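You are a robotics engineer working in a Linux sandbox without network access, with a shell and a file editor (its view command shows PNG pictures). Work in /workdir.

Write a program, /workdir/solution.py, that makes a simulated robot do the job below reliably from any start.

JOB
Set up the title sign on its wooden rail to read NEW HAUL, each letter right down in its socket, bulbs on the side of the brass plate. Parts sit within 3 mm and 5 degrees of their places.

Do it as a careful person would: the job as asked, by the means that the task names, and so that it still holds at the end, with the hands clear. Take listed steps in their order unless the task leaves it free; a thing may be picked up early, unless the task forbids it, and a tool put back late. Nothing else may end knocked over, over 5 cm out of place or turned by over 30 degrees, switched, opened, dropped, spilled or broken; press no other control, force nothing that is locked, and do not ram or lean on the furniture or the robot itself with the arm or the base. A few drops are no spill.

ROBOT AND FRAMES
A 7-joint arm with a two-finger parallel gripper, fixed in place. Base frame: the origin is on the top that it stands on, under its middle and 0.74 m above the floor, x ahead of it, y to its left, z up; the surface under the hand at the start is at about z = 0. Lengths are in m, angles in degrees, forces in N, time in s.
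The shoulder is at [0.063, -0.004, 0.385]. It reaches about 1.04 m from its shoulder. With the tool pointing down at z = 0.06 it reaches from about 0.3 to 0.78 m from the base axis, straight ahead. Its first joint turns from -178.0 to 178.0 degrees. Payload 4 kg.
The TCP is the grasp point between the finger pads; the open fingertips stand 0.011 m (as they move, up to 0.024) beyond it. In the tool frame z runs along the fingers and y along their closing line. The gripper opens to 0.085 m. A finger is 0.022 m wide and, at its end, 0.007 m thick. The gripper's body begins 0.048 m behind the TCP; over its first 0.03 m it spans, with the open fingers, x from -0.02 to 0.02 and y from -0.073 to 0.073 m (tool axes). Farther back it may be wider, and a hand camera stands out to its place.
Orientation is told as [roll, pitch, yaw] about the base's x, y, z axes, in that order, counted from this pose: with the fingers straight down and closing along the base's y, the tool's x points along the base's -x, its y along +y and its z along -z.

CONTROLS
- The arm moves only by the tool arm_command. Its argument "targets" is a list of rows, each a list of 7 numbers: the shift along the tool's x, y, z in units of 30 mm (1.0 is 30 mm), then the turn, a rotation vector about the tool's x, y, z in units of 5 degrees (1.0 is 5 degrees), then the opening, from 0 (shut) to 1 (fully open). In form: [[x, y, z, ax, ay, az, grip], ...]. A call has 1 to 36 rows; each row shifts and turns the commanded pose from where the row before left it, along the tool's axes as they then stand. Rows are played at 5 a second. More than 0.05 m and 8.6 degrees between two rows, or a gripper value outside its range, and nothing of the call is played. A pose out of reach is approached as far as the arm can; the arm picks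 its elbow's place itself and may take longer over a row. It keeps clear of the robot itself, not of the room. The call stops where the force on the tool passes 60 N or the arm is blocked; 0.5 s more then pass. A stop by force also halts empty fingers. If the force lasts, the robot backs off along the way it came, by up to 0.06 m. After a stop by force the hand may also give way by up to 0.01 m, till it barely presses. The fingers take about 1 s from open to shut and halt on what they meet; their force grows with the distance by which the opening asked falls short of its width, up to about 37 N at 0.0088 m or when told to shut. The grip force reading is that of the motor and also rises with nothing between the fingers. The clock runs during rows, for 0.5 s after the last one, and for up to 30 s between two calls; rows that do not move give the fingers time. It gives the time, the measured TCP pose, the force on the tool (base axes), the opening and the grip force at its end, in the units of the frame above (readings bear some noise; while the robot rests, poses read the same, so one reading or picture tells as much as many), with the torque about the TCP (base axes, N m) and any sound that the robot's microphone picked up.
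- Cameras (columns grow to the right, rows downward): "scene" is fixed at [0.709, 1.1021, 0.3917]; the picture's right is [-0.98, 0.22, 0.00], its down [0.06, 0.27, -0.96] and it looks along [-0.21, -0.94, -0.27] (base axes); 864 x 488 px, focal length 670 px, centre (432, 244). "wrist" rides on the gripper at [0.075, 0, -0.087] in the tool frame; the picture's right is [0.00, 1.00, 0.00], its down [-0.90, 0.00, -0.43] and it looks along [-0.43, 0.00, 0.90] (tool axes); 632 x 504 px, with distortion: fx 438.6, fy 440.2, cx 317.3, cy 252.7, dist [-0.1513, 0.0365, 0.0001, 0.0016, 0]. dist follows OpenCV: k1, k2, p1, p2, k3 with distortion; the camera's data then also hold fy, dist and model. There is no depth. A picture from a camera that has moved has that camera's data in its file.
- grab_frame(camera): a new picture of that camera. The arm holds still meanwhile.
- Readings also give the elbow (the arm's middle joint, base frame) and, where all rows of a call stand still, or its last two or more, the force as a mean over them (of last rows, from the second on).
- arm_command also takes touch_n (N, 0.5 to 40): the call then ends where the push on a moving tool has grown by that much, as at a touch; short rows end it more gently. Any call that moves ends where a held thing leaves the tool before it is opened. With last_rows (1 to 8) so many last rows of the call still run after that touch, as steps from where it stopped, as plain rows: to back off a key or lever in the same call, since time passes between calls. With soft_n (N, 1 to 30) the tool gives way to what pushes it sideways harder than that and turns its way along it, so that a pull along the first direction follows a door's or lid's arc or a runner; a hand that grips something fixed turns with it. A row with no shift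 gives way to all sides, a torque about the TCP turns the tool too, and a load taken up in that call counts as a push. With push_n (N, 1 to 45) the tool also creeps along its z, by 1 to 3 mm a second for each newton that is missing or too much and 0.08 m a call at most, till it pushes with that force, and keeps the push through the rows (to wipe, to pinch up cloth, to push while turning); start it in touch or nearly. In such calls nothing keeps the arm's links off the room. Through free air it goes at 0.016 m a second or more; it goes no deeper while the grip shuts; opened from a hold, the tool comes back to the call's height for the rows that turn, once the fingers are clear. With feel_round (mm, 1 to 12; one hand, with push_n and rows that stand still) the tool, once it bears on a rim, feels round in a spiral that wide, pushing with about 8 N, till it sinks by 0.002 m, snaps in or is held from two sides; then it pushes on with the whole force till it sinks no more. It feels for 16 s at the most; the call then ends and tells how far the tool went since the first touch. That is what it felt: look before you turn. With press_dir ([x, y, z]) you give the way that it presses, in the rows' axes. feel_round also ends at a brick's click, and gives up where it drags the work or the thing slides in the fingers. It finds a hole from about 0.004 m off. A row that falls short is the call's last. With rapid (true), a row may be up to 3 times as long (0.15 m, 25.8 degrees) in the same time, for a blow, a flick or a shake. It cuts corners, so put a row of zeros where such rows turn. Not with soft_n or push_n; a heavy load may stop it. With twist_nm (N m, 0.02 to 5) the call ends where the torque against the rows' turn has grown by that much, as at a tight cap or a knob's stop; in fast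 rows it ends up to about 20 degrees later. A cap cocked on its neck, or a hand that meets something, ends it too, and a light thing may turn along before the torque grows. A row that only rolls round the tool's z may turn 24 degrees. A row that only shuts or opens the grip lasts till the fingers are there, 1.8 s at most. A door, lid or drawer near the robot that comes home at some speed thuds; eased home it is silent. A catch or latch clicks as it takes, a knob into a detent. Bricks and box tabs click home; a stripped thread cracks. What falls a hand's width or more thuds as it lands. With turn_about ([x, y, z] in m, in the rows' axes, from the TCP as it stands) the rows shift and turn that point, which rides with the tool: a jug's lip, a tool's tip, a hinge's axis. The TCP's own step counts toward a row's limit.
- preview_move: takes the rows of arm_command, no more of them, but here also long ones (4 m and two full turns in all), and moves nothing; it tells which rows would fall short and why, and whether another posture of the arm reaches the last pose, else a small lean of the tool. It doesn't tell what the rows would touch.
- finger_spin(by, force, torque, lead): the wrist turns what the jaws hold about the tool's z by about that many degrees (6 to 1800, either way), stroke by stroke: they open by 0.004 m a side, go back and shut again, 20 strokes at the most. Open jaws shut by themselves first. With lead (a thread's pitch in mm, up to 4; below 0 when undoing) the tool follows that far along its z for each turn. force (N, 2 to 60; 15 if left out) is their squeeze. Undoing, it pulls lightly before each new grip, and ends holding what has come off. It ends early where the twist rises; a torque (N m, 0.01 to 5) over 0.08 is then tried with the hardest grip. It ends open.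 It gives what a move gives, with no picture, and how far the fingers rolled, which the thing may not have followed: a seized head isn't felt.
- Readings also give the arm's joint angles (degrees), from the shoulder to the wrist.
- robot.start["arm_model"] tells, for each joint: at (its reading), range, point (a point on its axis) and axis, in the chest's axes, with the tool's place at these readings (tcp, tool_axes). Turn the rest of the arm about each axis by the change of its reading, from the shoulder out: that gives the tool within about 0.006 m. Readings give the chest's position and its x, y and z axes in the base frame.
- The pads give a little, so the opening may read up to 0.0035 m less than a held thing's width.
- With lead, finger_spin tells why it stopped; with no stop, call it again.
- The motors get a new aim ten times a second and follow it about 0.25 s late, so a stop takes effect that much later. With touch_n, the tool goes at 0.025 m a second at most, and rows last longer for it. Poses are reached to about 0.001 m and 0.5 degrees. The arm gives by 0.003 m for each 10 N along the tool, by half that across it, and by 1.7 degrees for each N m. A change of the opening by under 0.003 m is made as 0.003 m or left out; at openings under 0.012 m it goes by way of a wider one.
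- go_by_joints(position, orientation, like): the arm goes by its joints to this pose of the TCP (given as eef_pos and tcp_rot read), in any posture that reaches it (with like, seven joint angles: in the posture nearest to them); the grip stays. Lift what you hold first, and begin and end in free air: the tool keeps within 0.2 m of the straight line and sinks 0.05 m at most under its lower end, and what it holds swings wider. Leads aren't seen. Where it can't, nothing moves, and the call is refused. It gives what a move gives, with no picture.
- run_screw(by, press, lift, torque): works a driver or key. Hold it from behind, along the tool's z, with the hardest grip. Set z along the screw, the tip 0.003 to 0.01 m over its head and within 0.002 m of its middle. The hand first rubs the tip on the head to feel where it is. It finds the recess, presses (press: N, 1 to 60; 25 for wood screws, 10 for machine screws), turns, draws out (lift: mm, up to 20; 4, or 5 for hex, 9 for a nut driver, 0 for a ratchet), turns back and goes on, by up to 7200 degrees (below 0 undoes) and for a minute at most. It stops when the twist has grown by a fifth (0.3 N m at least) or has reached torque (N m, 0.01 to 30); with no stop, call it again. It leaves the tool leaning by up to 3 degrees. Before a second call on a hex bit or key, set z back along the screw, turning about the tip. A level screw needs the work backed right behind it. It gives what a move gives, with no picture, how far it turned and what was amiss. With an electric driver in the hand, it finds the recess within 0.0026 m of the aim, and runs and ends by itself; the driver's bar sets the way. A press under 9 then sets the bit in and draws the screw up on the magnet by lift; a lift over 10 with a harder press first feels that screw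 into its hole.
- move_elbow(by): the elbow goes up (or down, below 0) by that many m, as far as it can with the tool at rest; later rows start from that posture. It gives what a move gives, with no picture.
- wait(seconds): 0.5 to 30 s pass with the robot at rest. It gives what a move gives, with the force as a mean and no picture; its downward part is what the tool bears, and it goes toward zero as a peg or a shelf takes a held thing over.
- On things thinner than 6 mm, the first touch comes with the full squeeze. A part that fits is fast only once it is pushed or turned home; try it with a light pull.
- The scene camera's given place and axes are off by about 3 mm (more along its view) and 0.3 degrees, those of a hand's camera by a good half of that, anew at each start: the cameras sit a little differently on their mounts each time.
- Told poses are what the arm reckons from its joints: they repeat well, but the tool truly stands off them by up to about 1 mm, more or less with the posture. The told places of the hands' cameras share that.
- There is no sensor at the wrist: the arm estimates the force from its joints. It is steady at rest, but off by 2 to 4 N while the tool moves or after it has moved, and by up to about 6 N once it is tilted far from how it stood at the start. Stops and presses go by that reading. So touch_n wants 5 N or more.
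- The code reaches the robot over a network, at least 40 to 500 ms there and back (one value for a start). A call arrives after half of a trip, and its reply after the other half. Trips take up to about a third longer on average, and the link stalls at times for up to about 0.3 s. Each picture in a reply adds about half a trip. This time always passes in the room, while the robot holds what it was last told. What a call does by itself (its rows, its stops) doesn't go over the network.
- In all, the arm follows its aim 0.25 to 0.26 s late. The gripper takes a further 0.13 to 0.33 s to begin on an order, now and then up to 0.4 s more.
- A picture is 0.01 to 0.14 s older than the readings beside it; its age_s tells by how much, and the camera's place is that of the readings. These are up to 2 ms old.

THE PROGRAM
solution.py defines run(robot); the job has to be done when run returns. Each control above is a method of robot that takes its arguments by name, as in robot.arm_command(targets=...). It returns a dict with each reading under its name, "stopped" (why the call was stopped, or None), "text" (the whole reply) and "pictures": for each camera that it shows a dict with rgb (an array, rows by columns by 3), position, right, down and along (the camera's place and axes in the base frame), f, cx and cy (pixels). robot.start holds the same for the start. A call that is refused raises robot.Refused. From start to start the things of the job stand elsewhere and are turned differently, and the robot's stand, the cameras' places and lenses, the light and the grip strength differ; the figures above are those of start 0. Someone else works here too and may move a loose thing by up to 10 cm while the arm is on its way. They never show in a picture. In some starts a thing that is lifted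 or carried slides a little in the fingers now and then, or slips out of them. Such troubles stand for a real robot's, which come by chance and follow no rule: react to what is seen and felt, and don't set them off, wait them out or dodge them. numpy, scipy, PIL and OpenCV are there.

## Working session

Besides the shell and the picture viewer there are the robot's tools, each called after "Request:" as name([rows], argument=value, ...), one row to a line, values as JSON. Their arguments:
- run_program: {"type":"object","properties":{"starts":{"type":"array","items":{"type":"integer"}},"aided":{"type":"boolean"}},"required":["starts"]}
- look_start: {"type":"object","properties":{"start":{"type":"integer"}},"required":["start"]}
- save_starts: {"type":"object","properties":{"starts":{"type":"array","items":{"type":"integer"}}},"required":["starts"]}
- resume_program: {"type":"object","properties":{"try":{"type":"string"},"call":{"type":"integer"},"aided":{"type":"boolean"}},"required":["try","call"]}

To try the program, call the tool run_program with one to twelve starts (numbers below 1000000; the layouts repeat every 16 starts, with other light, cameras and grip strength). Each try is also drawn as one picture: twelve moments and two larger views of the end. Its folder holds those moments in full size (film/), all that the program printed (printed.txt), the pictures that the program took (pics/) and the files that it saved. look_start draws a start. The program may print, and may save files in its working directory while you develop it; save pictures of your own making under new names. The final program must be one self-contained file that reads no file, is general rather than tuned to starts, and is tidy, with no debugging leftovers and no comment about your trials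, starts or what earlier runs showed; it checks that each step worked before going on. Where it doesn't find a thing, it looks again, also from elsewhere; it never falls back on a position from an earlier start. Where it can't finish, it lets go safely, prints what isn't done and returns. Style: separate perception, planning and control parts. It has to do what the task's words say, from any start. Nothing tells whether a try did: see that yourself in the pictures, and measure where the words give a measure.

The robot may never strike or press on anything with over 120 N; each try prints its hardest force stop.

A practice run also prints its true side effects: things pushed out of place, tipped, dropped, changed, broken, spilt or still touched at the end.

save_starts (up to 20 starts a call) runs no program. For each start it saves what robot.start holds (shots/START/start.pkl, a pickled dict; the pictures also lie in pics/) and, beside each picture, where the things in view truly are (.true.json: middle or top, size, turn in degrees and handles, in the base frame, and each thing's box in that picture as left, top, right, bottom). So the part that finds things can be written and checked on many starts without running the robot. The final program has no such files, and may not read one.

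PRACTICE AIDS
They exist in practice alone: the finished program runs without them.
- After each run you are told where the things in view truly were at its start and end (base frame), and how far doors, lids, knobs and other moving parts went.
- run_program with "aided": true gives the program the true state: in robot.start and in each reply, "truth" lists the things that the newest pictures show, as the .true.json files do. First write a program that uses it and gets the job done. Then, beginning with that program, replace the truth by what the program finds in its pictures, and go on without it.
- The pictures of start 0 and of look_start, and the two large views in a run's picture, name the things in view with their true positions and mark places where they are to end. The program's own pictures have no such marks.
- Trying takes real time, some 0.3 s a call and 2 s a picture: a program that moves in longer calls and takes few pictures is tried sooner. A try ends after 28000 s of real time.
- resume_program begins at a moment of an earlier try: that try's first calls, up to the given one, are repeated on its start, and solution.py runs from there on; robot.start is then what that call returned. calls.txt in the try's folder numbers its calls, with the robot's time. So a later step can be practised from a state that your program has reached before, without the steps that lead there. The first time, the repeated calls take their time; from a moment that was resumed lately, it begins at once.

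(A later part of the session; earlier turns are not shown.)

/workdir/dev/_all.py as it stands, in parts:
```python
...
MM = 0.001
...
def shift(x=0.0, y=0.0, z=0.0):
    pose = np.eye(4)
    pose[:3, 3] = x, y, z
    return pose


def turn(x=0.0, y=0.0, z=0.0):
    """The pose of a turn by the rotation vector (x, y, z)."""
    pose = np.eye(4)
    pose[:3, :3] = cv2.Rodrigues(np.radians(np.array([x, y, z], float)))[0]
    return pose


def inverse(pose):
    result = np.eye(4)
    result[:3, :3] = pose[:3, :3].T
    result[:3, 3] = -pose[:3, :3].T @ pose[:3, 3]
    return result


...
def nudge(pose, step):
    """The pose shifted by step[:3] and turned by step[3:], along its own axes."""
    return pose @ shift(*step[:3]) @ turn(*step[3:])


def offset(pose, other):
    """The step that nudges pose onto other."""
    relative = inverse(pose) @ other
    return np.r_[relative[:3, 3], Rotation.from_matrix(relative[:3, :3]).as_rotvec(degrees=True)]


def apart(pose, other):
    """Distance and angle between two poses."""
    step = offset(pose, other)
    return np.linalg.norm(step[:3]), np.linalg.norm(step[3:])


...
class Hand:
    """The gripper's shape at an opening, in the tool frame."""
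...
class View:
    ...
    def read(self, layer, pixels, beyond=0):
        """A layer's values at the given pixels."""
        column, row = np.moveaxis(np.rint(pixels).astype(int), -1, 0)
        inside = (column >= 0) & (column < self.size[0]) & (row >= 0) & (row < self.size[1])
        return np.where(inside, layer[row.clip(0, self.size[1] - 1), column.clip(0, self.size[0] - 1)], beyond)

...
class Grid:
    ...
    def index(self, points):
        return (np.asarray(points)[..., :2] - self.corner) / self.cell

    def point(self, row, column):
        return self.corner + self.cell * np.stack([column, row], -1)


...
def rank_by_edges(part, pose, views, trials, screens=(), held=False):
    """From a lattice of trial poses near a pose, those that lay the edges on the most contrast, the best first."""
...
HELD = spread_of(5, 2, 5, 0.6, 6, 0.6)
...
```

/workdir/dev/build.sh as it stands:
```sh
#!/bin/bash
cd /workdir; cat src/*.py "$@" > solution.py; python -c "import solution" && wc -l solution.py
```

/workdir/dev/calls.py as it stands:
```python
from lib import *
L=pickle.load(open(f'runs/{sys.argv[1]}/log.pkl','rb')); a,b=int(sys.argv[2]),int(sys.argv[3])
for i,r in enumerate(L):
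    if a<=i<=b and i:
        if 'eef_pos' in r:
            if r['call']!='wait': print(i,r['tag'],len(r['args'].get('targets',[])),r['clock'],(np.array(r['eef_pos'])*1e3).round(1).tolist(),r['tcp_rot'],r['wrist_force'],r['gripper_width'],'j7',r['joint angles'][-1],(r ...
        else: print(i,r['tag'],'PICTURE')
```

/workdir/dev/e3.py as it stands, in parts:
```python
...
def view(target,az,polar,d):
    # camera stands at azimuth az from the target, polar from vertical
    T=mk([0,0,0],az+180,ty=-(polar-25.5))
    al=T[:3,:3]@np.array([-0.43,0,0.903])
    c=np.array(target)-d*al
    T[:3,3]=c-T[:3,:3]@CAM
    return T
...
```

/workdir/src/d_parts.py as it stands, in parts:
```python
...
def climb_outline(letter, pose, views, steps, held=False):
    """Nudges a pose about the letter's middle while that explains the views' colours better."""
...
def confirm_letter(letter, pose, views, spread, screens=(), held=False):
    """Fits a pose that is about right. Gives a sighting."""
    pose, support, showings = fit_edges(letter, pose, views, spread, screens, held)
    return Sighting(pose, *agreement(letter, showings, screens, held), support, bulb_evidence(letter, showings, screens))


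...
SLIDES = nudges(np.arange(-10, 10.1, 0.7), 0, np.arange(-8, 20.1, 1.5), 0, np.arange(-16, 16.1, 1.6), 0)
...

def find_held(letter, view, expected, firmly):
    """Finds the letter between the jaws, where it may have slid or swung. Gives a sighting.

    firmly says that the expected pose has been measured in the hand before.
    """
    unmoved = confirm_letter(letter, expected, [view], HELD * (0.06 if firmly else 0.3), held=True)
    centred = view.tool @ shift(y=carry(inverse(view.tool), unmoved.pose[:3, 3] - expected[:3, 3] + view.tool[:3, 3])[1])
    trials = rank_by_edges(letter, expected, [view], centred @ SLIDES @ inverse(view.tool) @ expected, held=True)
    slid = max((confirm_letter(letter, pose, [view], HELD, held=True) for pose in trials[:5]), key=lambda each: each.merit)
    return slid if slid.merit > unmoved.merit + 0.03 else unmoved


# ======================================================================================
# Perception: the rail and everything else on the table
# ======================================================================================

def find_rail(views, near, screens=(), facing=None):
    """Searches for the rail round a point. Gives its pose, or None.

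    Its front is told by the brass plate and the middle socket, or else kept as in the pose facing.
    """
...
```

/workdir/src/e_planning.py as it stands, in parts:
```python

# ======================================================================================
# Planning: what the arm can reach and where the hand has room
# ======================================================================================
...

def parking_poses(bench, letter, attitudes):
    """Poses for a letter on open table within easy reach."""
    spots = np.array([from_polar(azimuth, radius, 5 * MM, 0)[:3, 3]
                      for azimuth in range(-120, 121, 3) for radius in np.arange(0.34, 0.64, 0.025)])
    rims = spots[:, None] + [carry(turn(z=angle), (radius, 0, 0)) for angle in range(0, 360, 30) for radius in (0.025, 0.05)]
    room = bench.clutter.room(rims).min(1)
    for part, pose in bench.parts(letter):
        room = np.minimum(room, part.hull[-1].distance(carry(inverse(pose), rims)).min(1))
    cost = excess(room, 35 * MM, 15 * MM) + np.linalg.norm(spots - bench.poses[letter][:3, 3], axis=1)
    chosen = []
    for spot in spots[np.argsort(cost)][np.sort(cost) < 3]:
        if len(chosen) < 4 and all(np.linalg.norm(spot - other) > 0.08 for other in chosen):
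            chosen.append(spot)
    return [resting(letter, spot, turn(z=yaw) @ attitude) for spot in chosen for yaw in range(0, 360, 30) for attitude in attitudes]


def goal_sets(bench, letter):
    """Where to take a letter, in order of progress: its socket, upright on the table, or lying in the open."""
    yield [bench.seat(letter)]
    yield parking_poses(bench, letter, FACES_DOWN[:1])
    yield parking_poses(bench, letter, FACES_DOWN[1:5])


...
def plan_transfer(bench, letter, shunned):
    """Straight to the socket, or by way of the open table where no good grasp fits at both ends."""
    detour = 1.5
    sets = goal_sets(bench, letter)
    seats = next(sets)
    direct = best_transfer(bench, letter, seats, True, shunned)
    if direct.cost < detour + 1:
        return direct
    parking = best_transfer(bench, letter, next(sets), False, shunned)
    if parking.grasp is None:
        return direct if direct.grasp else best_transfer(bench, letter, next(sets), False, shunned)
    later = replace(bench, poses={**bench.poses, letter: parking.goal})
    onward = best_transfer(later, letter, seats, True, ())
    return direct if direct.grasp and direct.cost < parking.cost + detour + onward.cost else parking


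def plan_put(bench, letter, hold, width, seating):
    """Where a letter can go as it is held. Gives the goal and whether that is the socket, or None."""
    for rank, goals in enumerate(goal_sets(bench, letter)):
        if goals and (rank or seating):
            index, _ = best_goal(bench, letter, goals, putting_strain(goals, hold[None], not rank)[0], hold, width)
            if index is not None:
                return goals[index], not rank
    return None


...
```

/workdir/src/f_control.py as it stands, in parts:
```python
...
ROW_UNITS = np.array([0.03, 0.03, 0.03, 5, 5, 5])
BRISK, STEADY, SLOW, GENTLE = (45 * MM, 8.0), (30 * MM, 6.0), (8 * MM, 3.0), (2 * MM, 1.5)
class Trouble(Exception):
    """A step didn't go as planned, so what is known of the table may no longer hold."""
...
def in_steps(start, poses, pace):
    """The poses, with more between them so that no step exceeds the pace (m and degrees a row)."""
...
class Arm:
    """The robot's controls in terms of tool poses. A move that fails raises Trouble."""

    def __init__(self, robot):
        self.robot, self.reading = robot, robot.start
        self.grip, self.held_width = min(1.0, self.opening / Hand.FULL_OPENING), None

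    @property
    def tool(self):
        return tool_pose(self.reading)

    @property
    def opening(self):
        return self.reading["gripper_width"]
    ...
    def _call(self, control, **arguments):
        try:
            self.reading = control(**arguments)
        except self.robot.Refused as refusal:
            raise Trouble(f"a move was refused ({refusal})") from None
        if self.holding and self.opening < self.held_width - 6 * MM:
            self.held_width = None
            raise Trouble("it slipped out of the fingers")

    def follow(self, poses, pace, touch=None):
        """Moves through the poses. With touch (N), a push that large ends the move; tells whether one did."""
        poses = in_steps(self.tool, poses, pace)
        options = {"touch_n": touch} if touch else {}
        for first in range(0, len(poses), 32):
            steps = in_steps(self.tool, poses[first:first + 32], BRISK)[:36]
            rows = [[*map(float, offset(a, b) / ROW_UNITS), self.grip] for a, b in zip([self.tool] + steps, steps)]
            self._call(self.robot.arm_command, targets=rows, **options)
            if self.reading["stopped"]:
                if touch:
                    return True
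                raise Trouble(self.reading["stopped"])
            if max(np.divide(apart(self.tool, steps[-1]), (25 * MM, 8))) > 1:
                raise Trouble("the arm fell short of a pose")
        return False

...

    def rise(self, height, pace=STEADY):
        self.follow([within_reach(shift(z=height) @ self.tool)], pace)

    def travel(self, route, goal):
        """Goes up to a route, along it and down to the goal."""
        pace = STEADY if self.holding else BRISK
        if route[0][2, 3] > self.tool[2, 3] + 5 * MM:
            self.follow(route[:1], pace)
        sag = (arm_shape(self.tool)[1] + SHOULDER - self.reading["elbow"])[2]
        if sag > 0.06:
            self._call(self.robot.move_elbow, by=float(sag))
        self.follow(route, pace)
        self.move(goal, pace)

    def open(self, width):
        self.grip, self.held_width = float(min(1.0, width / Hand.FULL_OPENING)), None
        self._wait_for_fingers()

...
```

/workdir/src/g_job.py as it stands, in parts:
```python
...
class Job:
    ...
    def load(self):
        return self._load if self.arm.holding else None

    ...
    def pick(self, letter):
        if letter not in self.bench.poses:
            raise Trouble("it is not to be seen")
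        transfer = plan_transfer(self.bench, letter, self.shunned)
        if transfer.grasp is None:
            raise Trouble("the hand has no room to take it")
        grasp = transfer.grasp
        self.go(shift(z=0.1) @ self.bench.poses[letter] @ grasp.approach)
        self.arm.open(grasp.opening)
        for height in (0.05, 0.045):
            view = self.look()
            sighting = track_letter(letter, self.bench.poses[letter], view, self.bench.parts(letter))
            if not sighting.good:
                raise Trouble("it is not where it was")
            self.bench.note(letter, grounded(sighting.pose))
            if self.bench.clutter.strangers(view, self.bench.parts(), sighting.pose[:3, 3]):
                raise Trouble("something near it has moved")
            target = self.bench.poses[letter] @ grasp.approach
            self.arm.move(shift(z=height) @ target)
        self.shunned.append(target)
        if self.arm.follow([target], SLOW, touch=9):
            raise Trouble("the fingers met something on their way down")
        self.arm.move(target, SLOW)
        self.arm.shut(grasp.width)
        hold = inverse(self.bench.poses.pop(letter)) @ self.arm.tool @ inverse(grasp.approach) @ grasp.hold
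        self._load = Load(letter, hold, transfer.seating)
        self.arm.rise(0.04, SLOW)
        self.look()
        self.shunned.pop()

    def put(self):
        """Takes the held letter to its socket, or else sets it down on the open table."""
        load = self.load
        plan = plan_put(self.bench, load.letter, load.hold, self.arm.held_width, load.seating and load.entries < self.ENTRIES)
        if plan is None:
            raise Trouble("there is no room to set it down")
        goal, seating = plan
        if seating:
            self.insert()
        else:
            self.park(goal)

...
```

```bash
cd /workdir && python - <<'E'
p='src/d_parts.py'; s=open(p).read()
a=s.index('def find_held'); b=s.index('# ======================================================================================\n# Perception: the rail')
s=s[:a]+'''def find_held(letter, view, expected, firmly):
    """Finds the letter between the jaws, where it may have slid or swung. Gives a sighting.

    firmly says that the expected pose has been measured in the hand before.
    """
    def best_of(poses):
        return max((confirm_letter(letter, pose, [view], HELD, held=True) for pose in poses), key=lambda each: each.merit)

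    in_hand = inverse(view.tool) @ expected
    unmoved = confirm_letter(letter, expected, [view], HELD * (0.06 if firmly else 0.3), held=True)
    centred = view.tool @ shift(y=(inverse(view.tool) @ unmoved.pose - in_hand)[1, 3])
    slid = best_of(rank_by_edges(letter, expected, [view], centred @ SLIDES @ in_hand, held=True)[:5])
    if max(slid.support, unmoved.support) < 0.7:
        axis = np.round(np.abs(in_hand[1, :3]))
        slid = best_of([slid.pose] + [climb_outline(letter, view.tool @ turn(y=swing) @ in_hand, [view],
                                                    np.r_[(1 - axis) * MM, 2 * axis], True) for swing in range(-50, 51, 10)])
    return slid if slid.merit > unmoved.merit + 0.03 else unmoved


'''+s[b:]
open(p,'w').write(s)

p='src/e_planning.py'; s=open(p).read()
s=s.replace('''def parking_poses(bench, letter, attitudes):
    """Poses for a letter on open table within easy reach."""''','''def parking_poses(bench, letter, near, attitudes):
    """Poses for a letter on open table within easy reach, not far from a point."""''')
s=s.replace("np.linalg.norm(spots - bench.poses[letter][:3, 3], axis=1)","np.linalg.norm(spots - near, axis=1)")
s=s.replace("def goal_sets(bench, letter):","def goal_sets(bench, letter, near):")
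s=s.replace("parking_poses(bench, letter, FACES","parking_poses(bench, letter, near, FACES")
s=s.replace("sets = goal_sets(bench, letter)","sets = goal_sets(bench, letter, bench.poses[letter][:3, 3])")
s=s.replace("def plan_put(bench, letter, hold, width, seating):","def plan_put(bench, letter, tool, hold, width, seating):")
s=s.replace("enumerate(goal_sets(bench, letter)):","enumerate(goal_sets(bench, letter, tool[:3, 3])):")
open(p,'w').write(s)

p='src/g_job.py'; s=open(p).read()
s=s.replace('''        plan = plan_put(self.bench, load.letter, load.hold, self.arm.held_width, load.seating and load.entries < self.ENTRIES)
''','''        seating = load.seating and load.entries < self.ENTRIES
        plan = plan_put(self.bench, load.letter, self.arm.tool, load.hold, self.arm.held_width, seating)
''')
s=s.replace('''        self.arm.move(target, SLOW)
        self.arm.shut''','''        self.arm.shut''')
open(p,'w').write(s)

p='src/f_control.py'; s=open(p).read()
s=s.replace('''    """The robot's controls in terms of tool poses. A move that fails raises Trouble."""
''','''    """The robot's controls in terms of tool poses. A move that fails raises Trouble.

    Rows count from the commanded pose, which isn't told; aim is the running estimate of it.
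    """
''')
s=s.replace('''        self.grip, self.held_width = min(1.0, self.opening / Hand.FULL_OPENING), None
''','''        self.aim, self.grip, self.held_width = self.tool, min(1.0, self.opening / Hand.FULL_OPENING), None
''')
s=s.replace('''        if self.holding and self.opening <''','''        if self.reading["stopped"]:
            self.aim = self.tool
        if self.holding and self.opening <''')
a=s.index('        poses = in_steps(self.tool, poses, pace)'); b=s.index('    def rise')
s=s[:a]+'''        poses = in_steps(self.aim, poses, pace)
        options = {"touch_n": touch} if touch else {}
        for first in range(0, len(poses), 32):
            steps = [self.aim] + in_steps(self.aim, poses[first:first + 32], BRISK)[:36]
            rows = [[*map(float, offset(a, b) / ROW_UNITS), self.grip] for a, b in zip(steps, steps[1:])]
            self._call(self.robot.arm_command, targets=rows, **options)
            if self.reading["stopped"]:
                if touch:
                    return True
                raise Trouble(self.reading["stopped"])
            if not self.is_at(steps[-1], 25 * MM, 8):
                self.aim = self.tool
                raise Trouble("the arm fell short of a pose")
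            self.aim = nudge(steps[-1], offset(steps[-1], self.tool) / 2)
        return False

    def is_at(self, pose, distance, angle):
        return max(np.divide(apart(self.tool, pose), (distance, angle))) <= 1

    def move(self, pose, pace=STEADY):
        """Moves straight to a pose through free air, and makes up for what the arm falls short by."""
        for _ in range(3):
            self.follow([pose], pace)
            if self.is_at(pose, 1.5 * MM, 0.8):
                return

'''+s[b:]
s=s.replace('''            self._call(self.robot.move_elbow, by=float(sag))
''','''            self._call(self.robot.move_elbow, by=float(sag))
            self.aim = self.tool
''')
s=s.replace('''        self.follow(route, pace)
        self.move(goal, pace)
''','''        self.follow(route, pace)
        if not self.is_at(goal, 1.5 * MM, 0.8):
            self.move(goal, pace)
''')
open(p,'w').write(s)
E
dev/build.sh dev/hook.py
```

```text
1678 solution.py
```

Request:
run_program(starts=[2,0,1], aided=true)

```text
start 2: the program ran to its end; ended at 439 s after 227 calls; force stops 0; side effects: none; picture: runs/011_start2/film.png
truly, at the start (base frame, m): sign rail middle [0.528, 0.097, 0.015], turned -136.0 degrees; red sign letter middle [0.288, 0.011, 0.036], turned 23.0 degrees; orange sign letter middle [0.442, 0.253, 0.036], turned -92.0 degrees; yellow sign letter middle [0.582, 0.004, 0.036], turned 157.0 degrees; green sign letter middle [0.445, -0.14, 0.036], turned -125.0 degrees; teal sign letter middle [0.694, 0.146, 0.036], turned -152.0 degrees; blue sign letter middle [0.519, 0.315, 0.036], turned -75.0 degrees; purple sign letter middle [0.345, 0.178, 0.036], turned -73.0 degrees; sign leaflet middle [0.678, -0.112, 0.133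], turned -135.0 degrees; grey sign letter middle [0.516, -0.021, 0.036], turned -130.0 degrees; microphone body middle [0.272, -0.195, 0.046], turned -135.0 degrees; pink sign letter middle [0.343, 0.088, 0.036], turned -120.0 degrees; shock mount middle [0.24, -0.071, 0.022], turned -135.0 degrees; microphone leaflet middle [0.338, -0.452, 0.133], turned -135.0 degrees; microphone stem middle [0.159, -0.11, 0.023], turned -135.0 degrees
truly, at the end (base frame, m): sign rail middle [0.528, 0.096, 0.015], turned -136.0 degrees; red sign letter middle [0.655, 0.22, 0.054], turned -136.0 degrees; orange sign letter middle [0.616, 0.182, 0.054], turned -136.0 degrees; yellow sign letter middle [0.578, 0.144, 0.054], turned -136.0 degrees; green sign letter middle [0.517, 0.086, 0.054], turned -136.0 degrees; teal sign letter middle [0.478, 0.048, 0.054], turned -136.0 degrees; blue sign letter middle [0.439, 0.01, 0.054], turned -136.0 degrees; purple sign letter middle [0.401, -0.027, 0.054], turned -137.0 degrees; pink sign letter middle [0.343, 0.088, 0.036], turned -120.0 degrees; grey sign letter middle [0.516, -0.021, 0.036], turned -130.0 degrees; shock mount middle [0.24, -0.071, 0.022], turned -135.0 degrees; sign leaflet middle [0.678, -0.112, 0.133], turned -135.0 degrees
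truly, parts that move: light switch rocker turns from -7 (shut) to 7 (open) degrees: 7 at the start, 7 to 7 on the way, 7 at the end
227 The sign reads NEW HAUL.
calls 228 clock 438.6 cpu 56

start 0: the program ran to its end; ended at 975 s after 444 calls; force stops 0; side effects: none; picture: runs/011_start0/film.png
truly, at the start (base frame, m): sign rail middle [0.644, 0.266, 0.015], turned -138.0 degrees; red sign letter middle [0.364, 0.19, 0.036], turned 31.0 degrees; orange sign letter middle [0.563, 0.314, 0.036], turned -138.0 degrees; yellow sign letter middle [0.712, 0.215, 0.036], turned -107.0 degrees; green sign letter middle [0.557, 0.036, 0.036], turned -41.0 degrees; teal sign letter middle [0.777, 0.273, 0.036], turned 34.0 degrees; blue sign letter middle [0.541, 0.424, 0.036], turned -29.0 degrees; purple sign letter middle [0.506, 0.351, 0.036], turned 114.0 degrees; pink sign letter middle [0.484, 0.23, 0.036], turned -120.0 degrees; shock mount middle [0.382, 0.071, 0.022], turned -135.0 degrees; microphone stem middle [0.301, 0.032, 0.023], turned -135.0 degrees
truly, at the end (base frame, m): sign rail middle [0.643, 0.265, 0.015], turned -137.0 degrees; red sign letter middle [0.774, 0.385, 0.054], turned -137.0 degrees; orange sign letter middle [0.734, 0.348, 0.054], turned -137.0 degrees; yellow sign letter middle [0.694, 0.311, 0.054], turned -138.0 degrees; green sign letter middle [0.633, 0.255, 0.054], turned -137.0 degrees; teal sign letter middle [0.592, 0.219, 0.054], turned -137.0 degrees; blue sign letter middle [0.553, 0.181, 0.054], turned -137.0 degrees; purple sign letter middle [0.513, 0.145, 0.054], turned -138.0 degrees; pink sign letter middle [0.484, 0.23, 0.036], turned -120.0 degrees; grey sign letter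 middle [0.658, 0.12, 0.036], turned -130.0 degrees; shock mount middle [0.382, 0.071, 0.022], turned -135.0 degrees; sign leaflet middle [0.838, 0.073, 0.133], turned -130.0 degrees
52 E: it slipped out of the fingers
53 E: stopped in row 1: the held thing left the tool; the commanded pose is now the measured one
390 U: it caught on the socket's rim
444 The sign reads NEW HAUL.
calls 445 clock 974.3 cpu 129

start 1: the program ran to its end; ended at 776 s after 364 calls; force stops 0; side effects: none; picture: runs/011_start1/film.png
truly, at the start (base frame, m): sign rail middle [0.555, 0.151, 0.015], turned -135.0 degrees; red sign letter middle [0.313, 0.197, 0.036], turned 31.0 degrees; orange sign letter middle [0.395, 0.283, 0.036], turned 8.0 degrees; yellow sign letter middle [0.661, 0.096, 0.036], turned 107.0 degrees; green sign letter middle [0.518, -0.004, 0.036], turned -168.0 degrees; teal sign letter middle [0.779, 0.318, 0.036], turned 97.0 degrees; blue sign letter middle [0.655, 0.409, 0.036], turned 20.0 degrees; purple sign letter middle [0.534, 0.288, 0.036], turned -176.0 degrees; microphone body middle [0.343, -0.124, 0.046], turned -135.0 degrees; microphone leaflet middle [0.409, -0.381, 0.133], turned -135.0 degrees; grey sign letter middle [0.587, 0.049, 0.036], turned -130.0 degrees; shock mount middle [0.311, 0.0, 0.022], turned -135.0 degrees; sign leaflet middle [0.796, 0.006, 0.133], turned -134.0 degrees; microphone base middle [0.222, -0.193, 0.016], turned -135.0 degrees; microphone stem middle [0.23, -0.039, 0.023], turned -135.0 degrees; pink sign letter middle [0.414, 0.159, 0.036], turned -120.0 degrees
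truly, at the end (base frame, m): sign rail middle [0.554, 0.151, 0.015], turned -135.0 degrees; red sign letter middle [0.68, 0.276, 0.054], turned -135.0 degrees; orange sign letter middle [0.641, 0.237, 0.054], turned -135.0 degrees; yellow sign letter middle [0.603, 0.199, 0.054], turned -135.0 degrees; green sign letter middle [0.544, 0.14, 0.054], turned -135.0 degrees; teal sign letter middle [0.505, 0.102, 0.054], turned -135.0 degrees; blue sign letter middle [0.467, 0.064, 0.054], turned -135.0 degrees; purple sign letter middle [0.429, 0.026, 0.054], turned -135.0 degrees; pink sign letter middle [0.414, 0.159, 0.036], turned -120.0 degrees; grey sign letter middle [0.587, 0.049, 0.036], turned -130.0 degrees; shock mount middle [0.311, 0.0, 0.022], turned -135.0 degrees; microphone stem middle [0.23, -0.039, 0.023], turned -135.0 degrees; microphone body middle [0.343, -0.124, 0.046], turned -135.0 degrees; sign leaflet middle [0.796, 0.006, 0.133], turned -134.0 degrees
53 E: it slipped out of the fingers
209 U: it can't be made out between the fingers
339 L: it caught on the socket's rim
364 The sign reads NEW HAUL.
calls 365 clock 775.9 cpu 164
```

```bash
cd /workdir && python dev/calls.py 011_start0 38 54; python dev/calls.py 011_start1 44 54; awk '$1>=30' runs/011_start0/notes.txt | cut -c1-150 | head -90
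```

```text
38 insert/let_go/rise 8 93.4 [768.6, 378.6, 132.1] [0.4, -19.8, 42.1] [-0.8, -0.1, -1.8] 0.03 j7 -146.8 
39 pick/go 1 95.2 [768.8, 378.7, 158.3] [0.3, -19.7, 42.1] [1.0, 0.0, -0.7] 0.03 j7 -148.0 
40 pick/go 10 98.3 [563.0, 313.7, 161.9] [-0.1, -10.2, 42.3] [-0.1, -1.1, -0.5] 0.03 j7 -133.3 
41 pick/go/move 1 99.5 [563.3, 314.2, 163.7] [-0.1, -10.2, 42.2] [-0.1, -0.8, -0.4] 0.03 j7 -133.4 
42 pick/open 3 101.8 [563.3, 314.2, 163.7] [-0.1, -10.2, 42.2] [0.0, -0.8, -0.5] 0.04 j7 -133.4 
44 pick PICTURE
45 pick/move 2 105.8 [563.2, 313.6, 113.5] [0.0, -9.9, 41.8] [0.5, -0.7, 0.2] 0.04 j7 -130.9 
47 pick PICTURE
48 pick/move 1 109.4 [563.0, 313.8, 108.6] [0.0, -10.0, 42.3] [0.4, -0.3, -1.0] 0.04 j7 -129.5 
49 pick 6 112.1 [563.6, 314.1, 63.5] [0.0, -10.0, 42.2] [0.3, -1.0, 0.2] 0.04 j7 -126.9 
50 pick/shut 3 114.7 [563.3, 314.1, 63.2] [0.0, -10.0, 42.2] [0.3, -0.9, 0.2] 0.018 j7 -126.8 
51 pick/rise 5 116.6 [563.1, 314.3, 103.3] [0.0, -10.0, 42.3] [0.9, -0.5, -1.9] 0.014 j7 -129.5 
53 survey/go 1 119.1 [563.3, 314.6, 106.8] [0.0, -10.0, 42.2] [1.0, 0.0, -1.5] 0.0 j7 -129.7 stopped in row 1: the held thing left the tool; the commanded pose is 
54 survey/go 1 120.2 [563.0, 314.5, 120.0] [0.0, -10.0, 42.2] [0.9, -0.1, -0.6] 0.0 j7 -130.6 
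45 pick PICTURE
46 pick/move 1 95.5 [403.0, 283.8, 101.2] [-0.1, -9.9, -171.7] [-0.2, -0.3, -0.8] 0.0399 j7 -19.6 
47 pick 6 97.8 [401.9, 284.0, 56.7] [-0.1, -10.0, -171.7] [-1.4, -0.7, -0.3] 0.0399 j7 -18.9 
48 pick/shut 3 99.8 [402.2, 283.2, 56.7] [-0.1, -9.9, -172.2] [-1.5, -0.6, -0.2] 0.018 j7 -19.1 
49 pick/rise 5 101.4 [401.7, 282.8, 97.1] [-0.1, -9.9, -172.2] [-1.6, -0.6, -1.9] 0.018 j7 -20.0 
51 pick PICTURE
52 insert/go 3 104.7 [401.9, 283.4, 180.3] [-0.1, -10.0, -172.2] [-2.6, 0.2, -2.2] 0.018 j7 -21.8 
53 insert/go 32 106.0 [416.0, 282.8, 179.7] [0.1, -9.4, 178.2] [-0.6, 0.6, -0.8] 0.0 j7 -27.8 stopped in row 4: the held thing left the tool; the commanded pose is 
54 survey/go 15 109.8 [635.7, 160.1, 407.9] [0.1, 3.5, 79.8] [-1.9, 0.9, -0.8] 0.0 j7 -105.9 
 32 find_held N ov 0.97 sup 0.85 moved [-0.2 0.1 0.0 0.0 0.1 0.0]
 32 refit_rail sup 0.92 moved [0.0 0.4 -0.9 -0.2 0.1 0.0]
 38 plan_transfer E seat True cost 1.1 hold [1.2 0.0 -63.9 0.0 -10.0 -0.0] roll 0 open 40
 44 track_letter E ov 1.00 sup 0.99 shown 0.7 bulbs 0 lead 0 at [564.0 314.5 -0.8 -0.1 0.1 -137.9] moved [-0.3 0.3 -0.8 -0.1 -0.0 -0.1]
 47 track_letter E ov 1.00 sup 0.96 shown 0.8 bulbs 0 lead 0 at [564.5 314.5 -1.0 -0.6 -0.1 -137.9] moved [-0.3 0.3 -1.0 -0.1 -0.5 0.1]
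 52 PRINT E: it slipped out of the fingers
 53 PRINT E: stopped in row 1: the held thing left the tool; the commanded pose is now the measured one
 64 find_standing N ov 0.93 sup 0.64 shown 1.0 bulbs 6 lead 11 at [788.4 386.7 -0.1 0.1 -0.0 -140.3]
 64 find_standing E ov 0.95 sup 0.95 shown 2.5 bulbs 4 lead 12 at [567.7 319.8 -0.3 -0.1 0.3 -153.6]
 64 find_standing W ov 0.98 sup 0.98 shown 1.2 bulbs 0 lead 3 at [711.8 215.1 -0.2 0.0 0.0 -106.6]
 64 find_standing H ov 1.00 sup 0.99 shown 2.7 bulbs 0 lead 19 at [557.6 36.5 -1.0 -0.1 -0.1 -41.8]
 64 find_standing A ov 0.99 sup 0.95 shown 1.2 bulbs 0 lead 2 at [776.8 272.5 -0.1 -0.0 -0.1 33.2]
 64 find_standing U ov 0.97 sup 0.92 shown 1.6 bulbs 6 lead 8 at [541.3 424.0 0.5 0.1 0.1 -29.1]
 64 find_standing L ov 0.97 sup 0.98 shown 1.5 bulbs 5 lead 19 at [506.3 351.7 0.0 0.0 0.0 113.6]
 64 refit_rail sup 0.83 moved [-2.5 -1.0 -1.0 -0.1 -0.0 0.4]
 64 refit_rail sup 0.87 moved [2.4 1.0 -1.0 0.1 0.0 0.4]
 74 find_standing W ov 0.99 sup 0.97 shown 1.9 bulbs 7 lead 12 at [712.4 214.8 -1.4 0.1 -0.2 -106.5]
 74 find_fallen W ov 0.99 sup 0.98 shown 1.9 bulbs 7 lead 12 at [712.4 214.7 -1.4 0.1 -0.2 -106.5]
 74 find_at_socket W None
 84 find_standing A ov 0.99 sup 0.94 shown 1.4 bulbs 7 lead 16 at [777.6 273.2 -0.9 -0.0 -0.1 34.1]
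 84 find_fallen A ov 0.99 sup 0.94 shown 1.4 bulbs 7 lead 17 at [777.9 273.2 -1.5 -0.1 -0.2 34.1]
 84 find_at_socket A None
 84 plan_transfer E seat True cost 1.2 hold [0.0 0.0 -57.0 0.0 -10.0 -0.0] roll 0 open 40
 88 track_letter E ov 1.00 sup 0.97 shown 0.7 bulbs 0 lead 0 at [568.8 319.3 -0.8 -0.0 0.0 -153.6] moved [-0.7 0.9 -0.8 -0.0 -0.0 0.1]
 91 track_letter E ov 1.00 sup 0.98 shown 0.8 bulbs 0 lead 0 at [568.9 319.4 -0.9 -0.2 0.1 -153.4] moved [-0.1 0.0 -0.9 -0.1 -0.1 0.2]
 97 find_held E ov 0.98 sup 0.97 moved [-6.9 -0.4 -6.2 -0.4 10.1 -0.0]
103 find_held E ov 0.93 sup 0.92 moved [0.9 -0.5 0.1 0.3 0.1 0.1]
107 plan_transfer E seat True cost 0.6 hold [7.0 0.0 -57.0 0.0 -10.0 -0.0] roll 0 open 40
111 track_letter E ov 0.98 sup 0.94 shown 0.7 bulbs 0 lead 0 at [415.6 439.0 -0.6 -0.1 -0.2 -0.2] moved [0.1 -0.1 -0.6 -0.1 -0.2 -0.2]
114 track_letter E ov 1.00 sup 0.97 shown 0.8 bulbs 0 lead 0 at [415.7 439.0 -0.6 -0.0 -0.1 -0.1] moved [0.0 0.0 -0.6 -0.0 -0.1 0.1]
120 find_held E ov 0.91 sup 0.99 moved [0.3 0.1 -0.3 0.0 0.1 0.0]
125 find_held E ov 0.85 sup 0.98 moved [-1.0 0.3 -0.3 -0.1 -0.3 0.1]
125 refit_rail sup 0.97 moved [-0.9 -0.2 -0.6 -0.1 0.1 0.0]
128 find_held E ov 0.83 sup 0.83 moved [-0.5 0.1 0.1 0.0 0.0 0.0]
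128 refit_rail sup 0.90 moved [-0.1 0.1 -0.7 -0.2 0.1 0.0]
134 plan_transfer W seat True cost 0.0 hold [0.0 0.0 -55.0 -0.0 -5.0 -0.0] roll 0 open 40
139 track_letter W ov 1.00 sup 0.97 shown 0.7 bulbs 0 lead 0 at [712.7 215.4 -0.4 -0.0 0.0 -106.6] moved [-0.7 0.1 -0.4 -0.0 0.0 -0.1]
142 track_letter W ov 1.00 sup 0.98 shown 0.7 bulbs 0 lead 0 at [712.8 215.0 -0.1 0.1 0.2 -106.5] moved [0.4 0.2 -0.1 -0.1 0.2 0.0]
148 find_held W ov 0.91 sup 0.88 moved [-0.1 0.5 -0.6 -0.2 -0.3 0.1]
153 find_held W ov 0.97 sup 0.87 moved [-0.2 0.1 -0.3 -0.0 0.0 -0.0]
153 refit_rail sup 1.00 moved [0.7 -0.3 -0.4 -0.1 0.0 -0.1]
156 find_held W ov 0.99 sup 0.83 moved [-0.0 -0.2 -0.3 -0.0 -0.0 -0.0]
156 refit_rail sup 0.93 moved [-0.1 0.0 -0.6 -0.1 -0.0 0.0]
162 plan_transfer H seat True cost 0.7 hold [-6.0 0.0 -62.0 0.0 0.0 0.0] roll 0 open 40
167 track_letter H ov 0.88 sup 0.85 shown 0.7 bulbs 0 lead 0 at [557.7 36.4 -0.8 -0.0 -0.2 -41.6] moved [0.2 0.0 -0.8 0.0 -0.2 0.2]
170 track_letter H ov 0.93 sup 0.79 shown 0.8 bulbs 0 lead 0 at [557.7 36.6 -0.9 -0.2 -0.3 -41.5] moved [-0.1 0.1 -0.9 -0.0 -0.3 0.1]
176 find_held H ov 0.86 sup 0.74 moved [0.2 0.7 -0.7 -0.1 -0.2 0.1]
179 find_held H ov 0.86 sup 0.84 moved [-1.0 -0.2 -0.2 -0.0 0.2 -0.0]
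179 refit_rail sup 1.00 moved [0.5 -0.3 -0.3 -0.0 0.0 -0.0]
182 find_held H ov 0.87 sup 0.80 moved [-0.1 0.5 0.2 -0.1 -0.0 0.1]
182 refit_rail sup 0.99 moved [0.0 0.2 -0.4 -0.1 -0.0 0.1]
188 plan_transfer A seat True cost 0.9 hold [6.0 0.0 -55.0 -0.0 15.0 0.0] roll 0 open 40
193 track_letter A ov 1.00 sup 0.98 shown 0.5 bulbs 0 lead 0 at [777.2 272.4 -0.6 0.0 -0.1 34.0] moved [-1.1 -0.3 -0.6 0.0 -0.1 -0.0]
196 track_letter A ov 1.00 sup 0.92 shown 0.5 bulbs 0 lead 0 at [777.4 272.5 -0.9 0.0 -0.0 34.0] moved [0.2 0.0 -0.9 0.0 -0.0 -0.1]
202 find_held A ov 0.86 sup 0.95 moved [-0.7 -0.7 -1.7 0.1 -0.5 0.1]
207 find_held A ov 0.99 sup 0.92 moved [1.0 0.7 -4.0 -0.2 -5.1 0.0]
207 refit_rail sup 1.00 moved [-0.3 -0.0 -0.9 0.1 -0.0 -0.0]
210 find_held A ov 0.91 sup 0.89 moved [0.3 0.1 1.8 -0.2 1.2 0.0]
210 refit_rail sup 0.99 moved [0.1 0.3 -0.6 0.0 -0.0 -0.0]
216 plan_transfer U seat True cost 0.3 hold [12.0 0.0 -55.0 0.0 0.0 0.0] roll 0 open 40
222 track_letter U ov 1.00 sup 0.97 shown 0.7 bulbs 0 lead 0 at [541.2 424.0 -0.4 -0.0 -0.3 -29.2] moved [-0.1 -0.1 -0.4 0.0 -0.3 -0.1]
225 track_letter U ov 1.00 sup 0.89 shown 0.8 bulbs 0 lead 0 at [541.2 423.9 -0.6 -0.1 -0.3 -29.1] moved [0.1 -0.1 -0.6 -0.1 -0.3 0.1]
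231 find_held U ov 0.81 sup 0.79 moved [-0.1 0.3 0.0 -0.0 0.1 0.0]
237 find_held U ov 0.92 sup 0.80 moved [-1.0 0.6 -0.7 0.3 -0.6 -0.6]
237 refit_rail sup 0.90 moved [0.5 0.0 0.8 -0.0 -0.0 0.1]
240 find_held U ov 0.91 sup 0.75 moved [0.2 -0.1 -0.0 0.0 -0.0 -0.0]
240 refit_rail sup 0.72 moved [-1.1 -0.6 -1.4 -0.0 0.1 0.2]
246 plan_transfer L seat True cost 0.3 hold [-12.0 0.0 -55.0 0.0 0.0 0.0] roll 0 open 40
252 track_letter L ov 1.00 sup 0.96 shown 0.6 bulbs 0 lead 0 at [506.9 350.7 -1.0 -0.0 -0.0 113.8] moved [-1.1 -0.3 -1.0 -0.0 0.0 0.2]
255 track_letter L ov 1.00 sup 0.93 shown 0.6 bulbs 0 lead 0 at [507.1 350.8 -1.0 0.0 -0.0 113.9] moved [-0.0 -0.2 -1.0 -0.0 -0.1 0.1]
261 find_held L ov 0.95 sup 0.88 moved [-0.3 -0.1 -0.4 -0.1 0.2 0.1]
268 find_held L ov 0.99 sup 0.86 moved [0.3 0.9 -0.4 0.2 -1.0 0.3]
268 refit_rail sup 0.81 moved [0.4 1.0 0.0 -0.0 -0.2 -0.1]
271 find_held L ov 0.99 sup 0.83 moved [0.1 0.2 1.5 0.3 1.1 -0.0]
271 refit_rail sup 0.77 moved [-0.0 0.7 -1.1 -0.0 -0.2 -0.2]
288 refit_rail sup 0.90 moved [0.4 -1.1 -1.2 0.1 0.1 0.3]
288 find_at_socket E ov 0.98 sup 0.88 shown 2.8 bulbs 19 lead 25 at [736.6 347.0 16.8 0.7 -0.8 -136.8]
288 find_at_socket W ov 0.98 sup 0.99 shown 3.1 bulbs 21 lead 24 at [696.0 310.4 16.5 0.0 0.3 -137.2]
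288 find_at_socket H ov 0.98 sup 0.96 shown 2.7 bulbs 27 lead 29 at [633.1 253.9 17.3 -0.1 -0.3 -137.6]
288 find_at_socket A ov 0.96 sup 0.87 shown 2.4 bulbs 24 lead 26 at [593.2 217.5 17.1 -0.2 -0.2 -138.4]
288 find_at_socket U ov 0.96 sup 0.95 shown 2.3 bulbs 17 lead 19 at [553.8 180.4 16.5 -0.2 -0.3 -138.3]
288 find_at_socket L ov 0.98 sup 1.00 shown 1.3 bulbs 11 lead 35 at [514.0 144.8 17.0 -0.1 -0.1 -137.6]
297 find_standing N ov 0.91 sup 0.63 shown 0.9 bulbs 4 lead 5 at [789.3 385.1 0.1 0.1 0.0 -144.7]
297 find_standing E None
297 find_standing W None
297 find_standing H None
297 find_standing A None
297 find_standing U None
297 find_standing L None
297 refit_rail sup 0.64 moved [0.6 -0.4 -1.1 -0.0 0.0 0.6]
```

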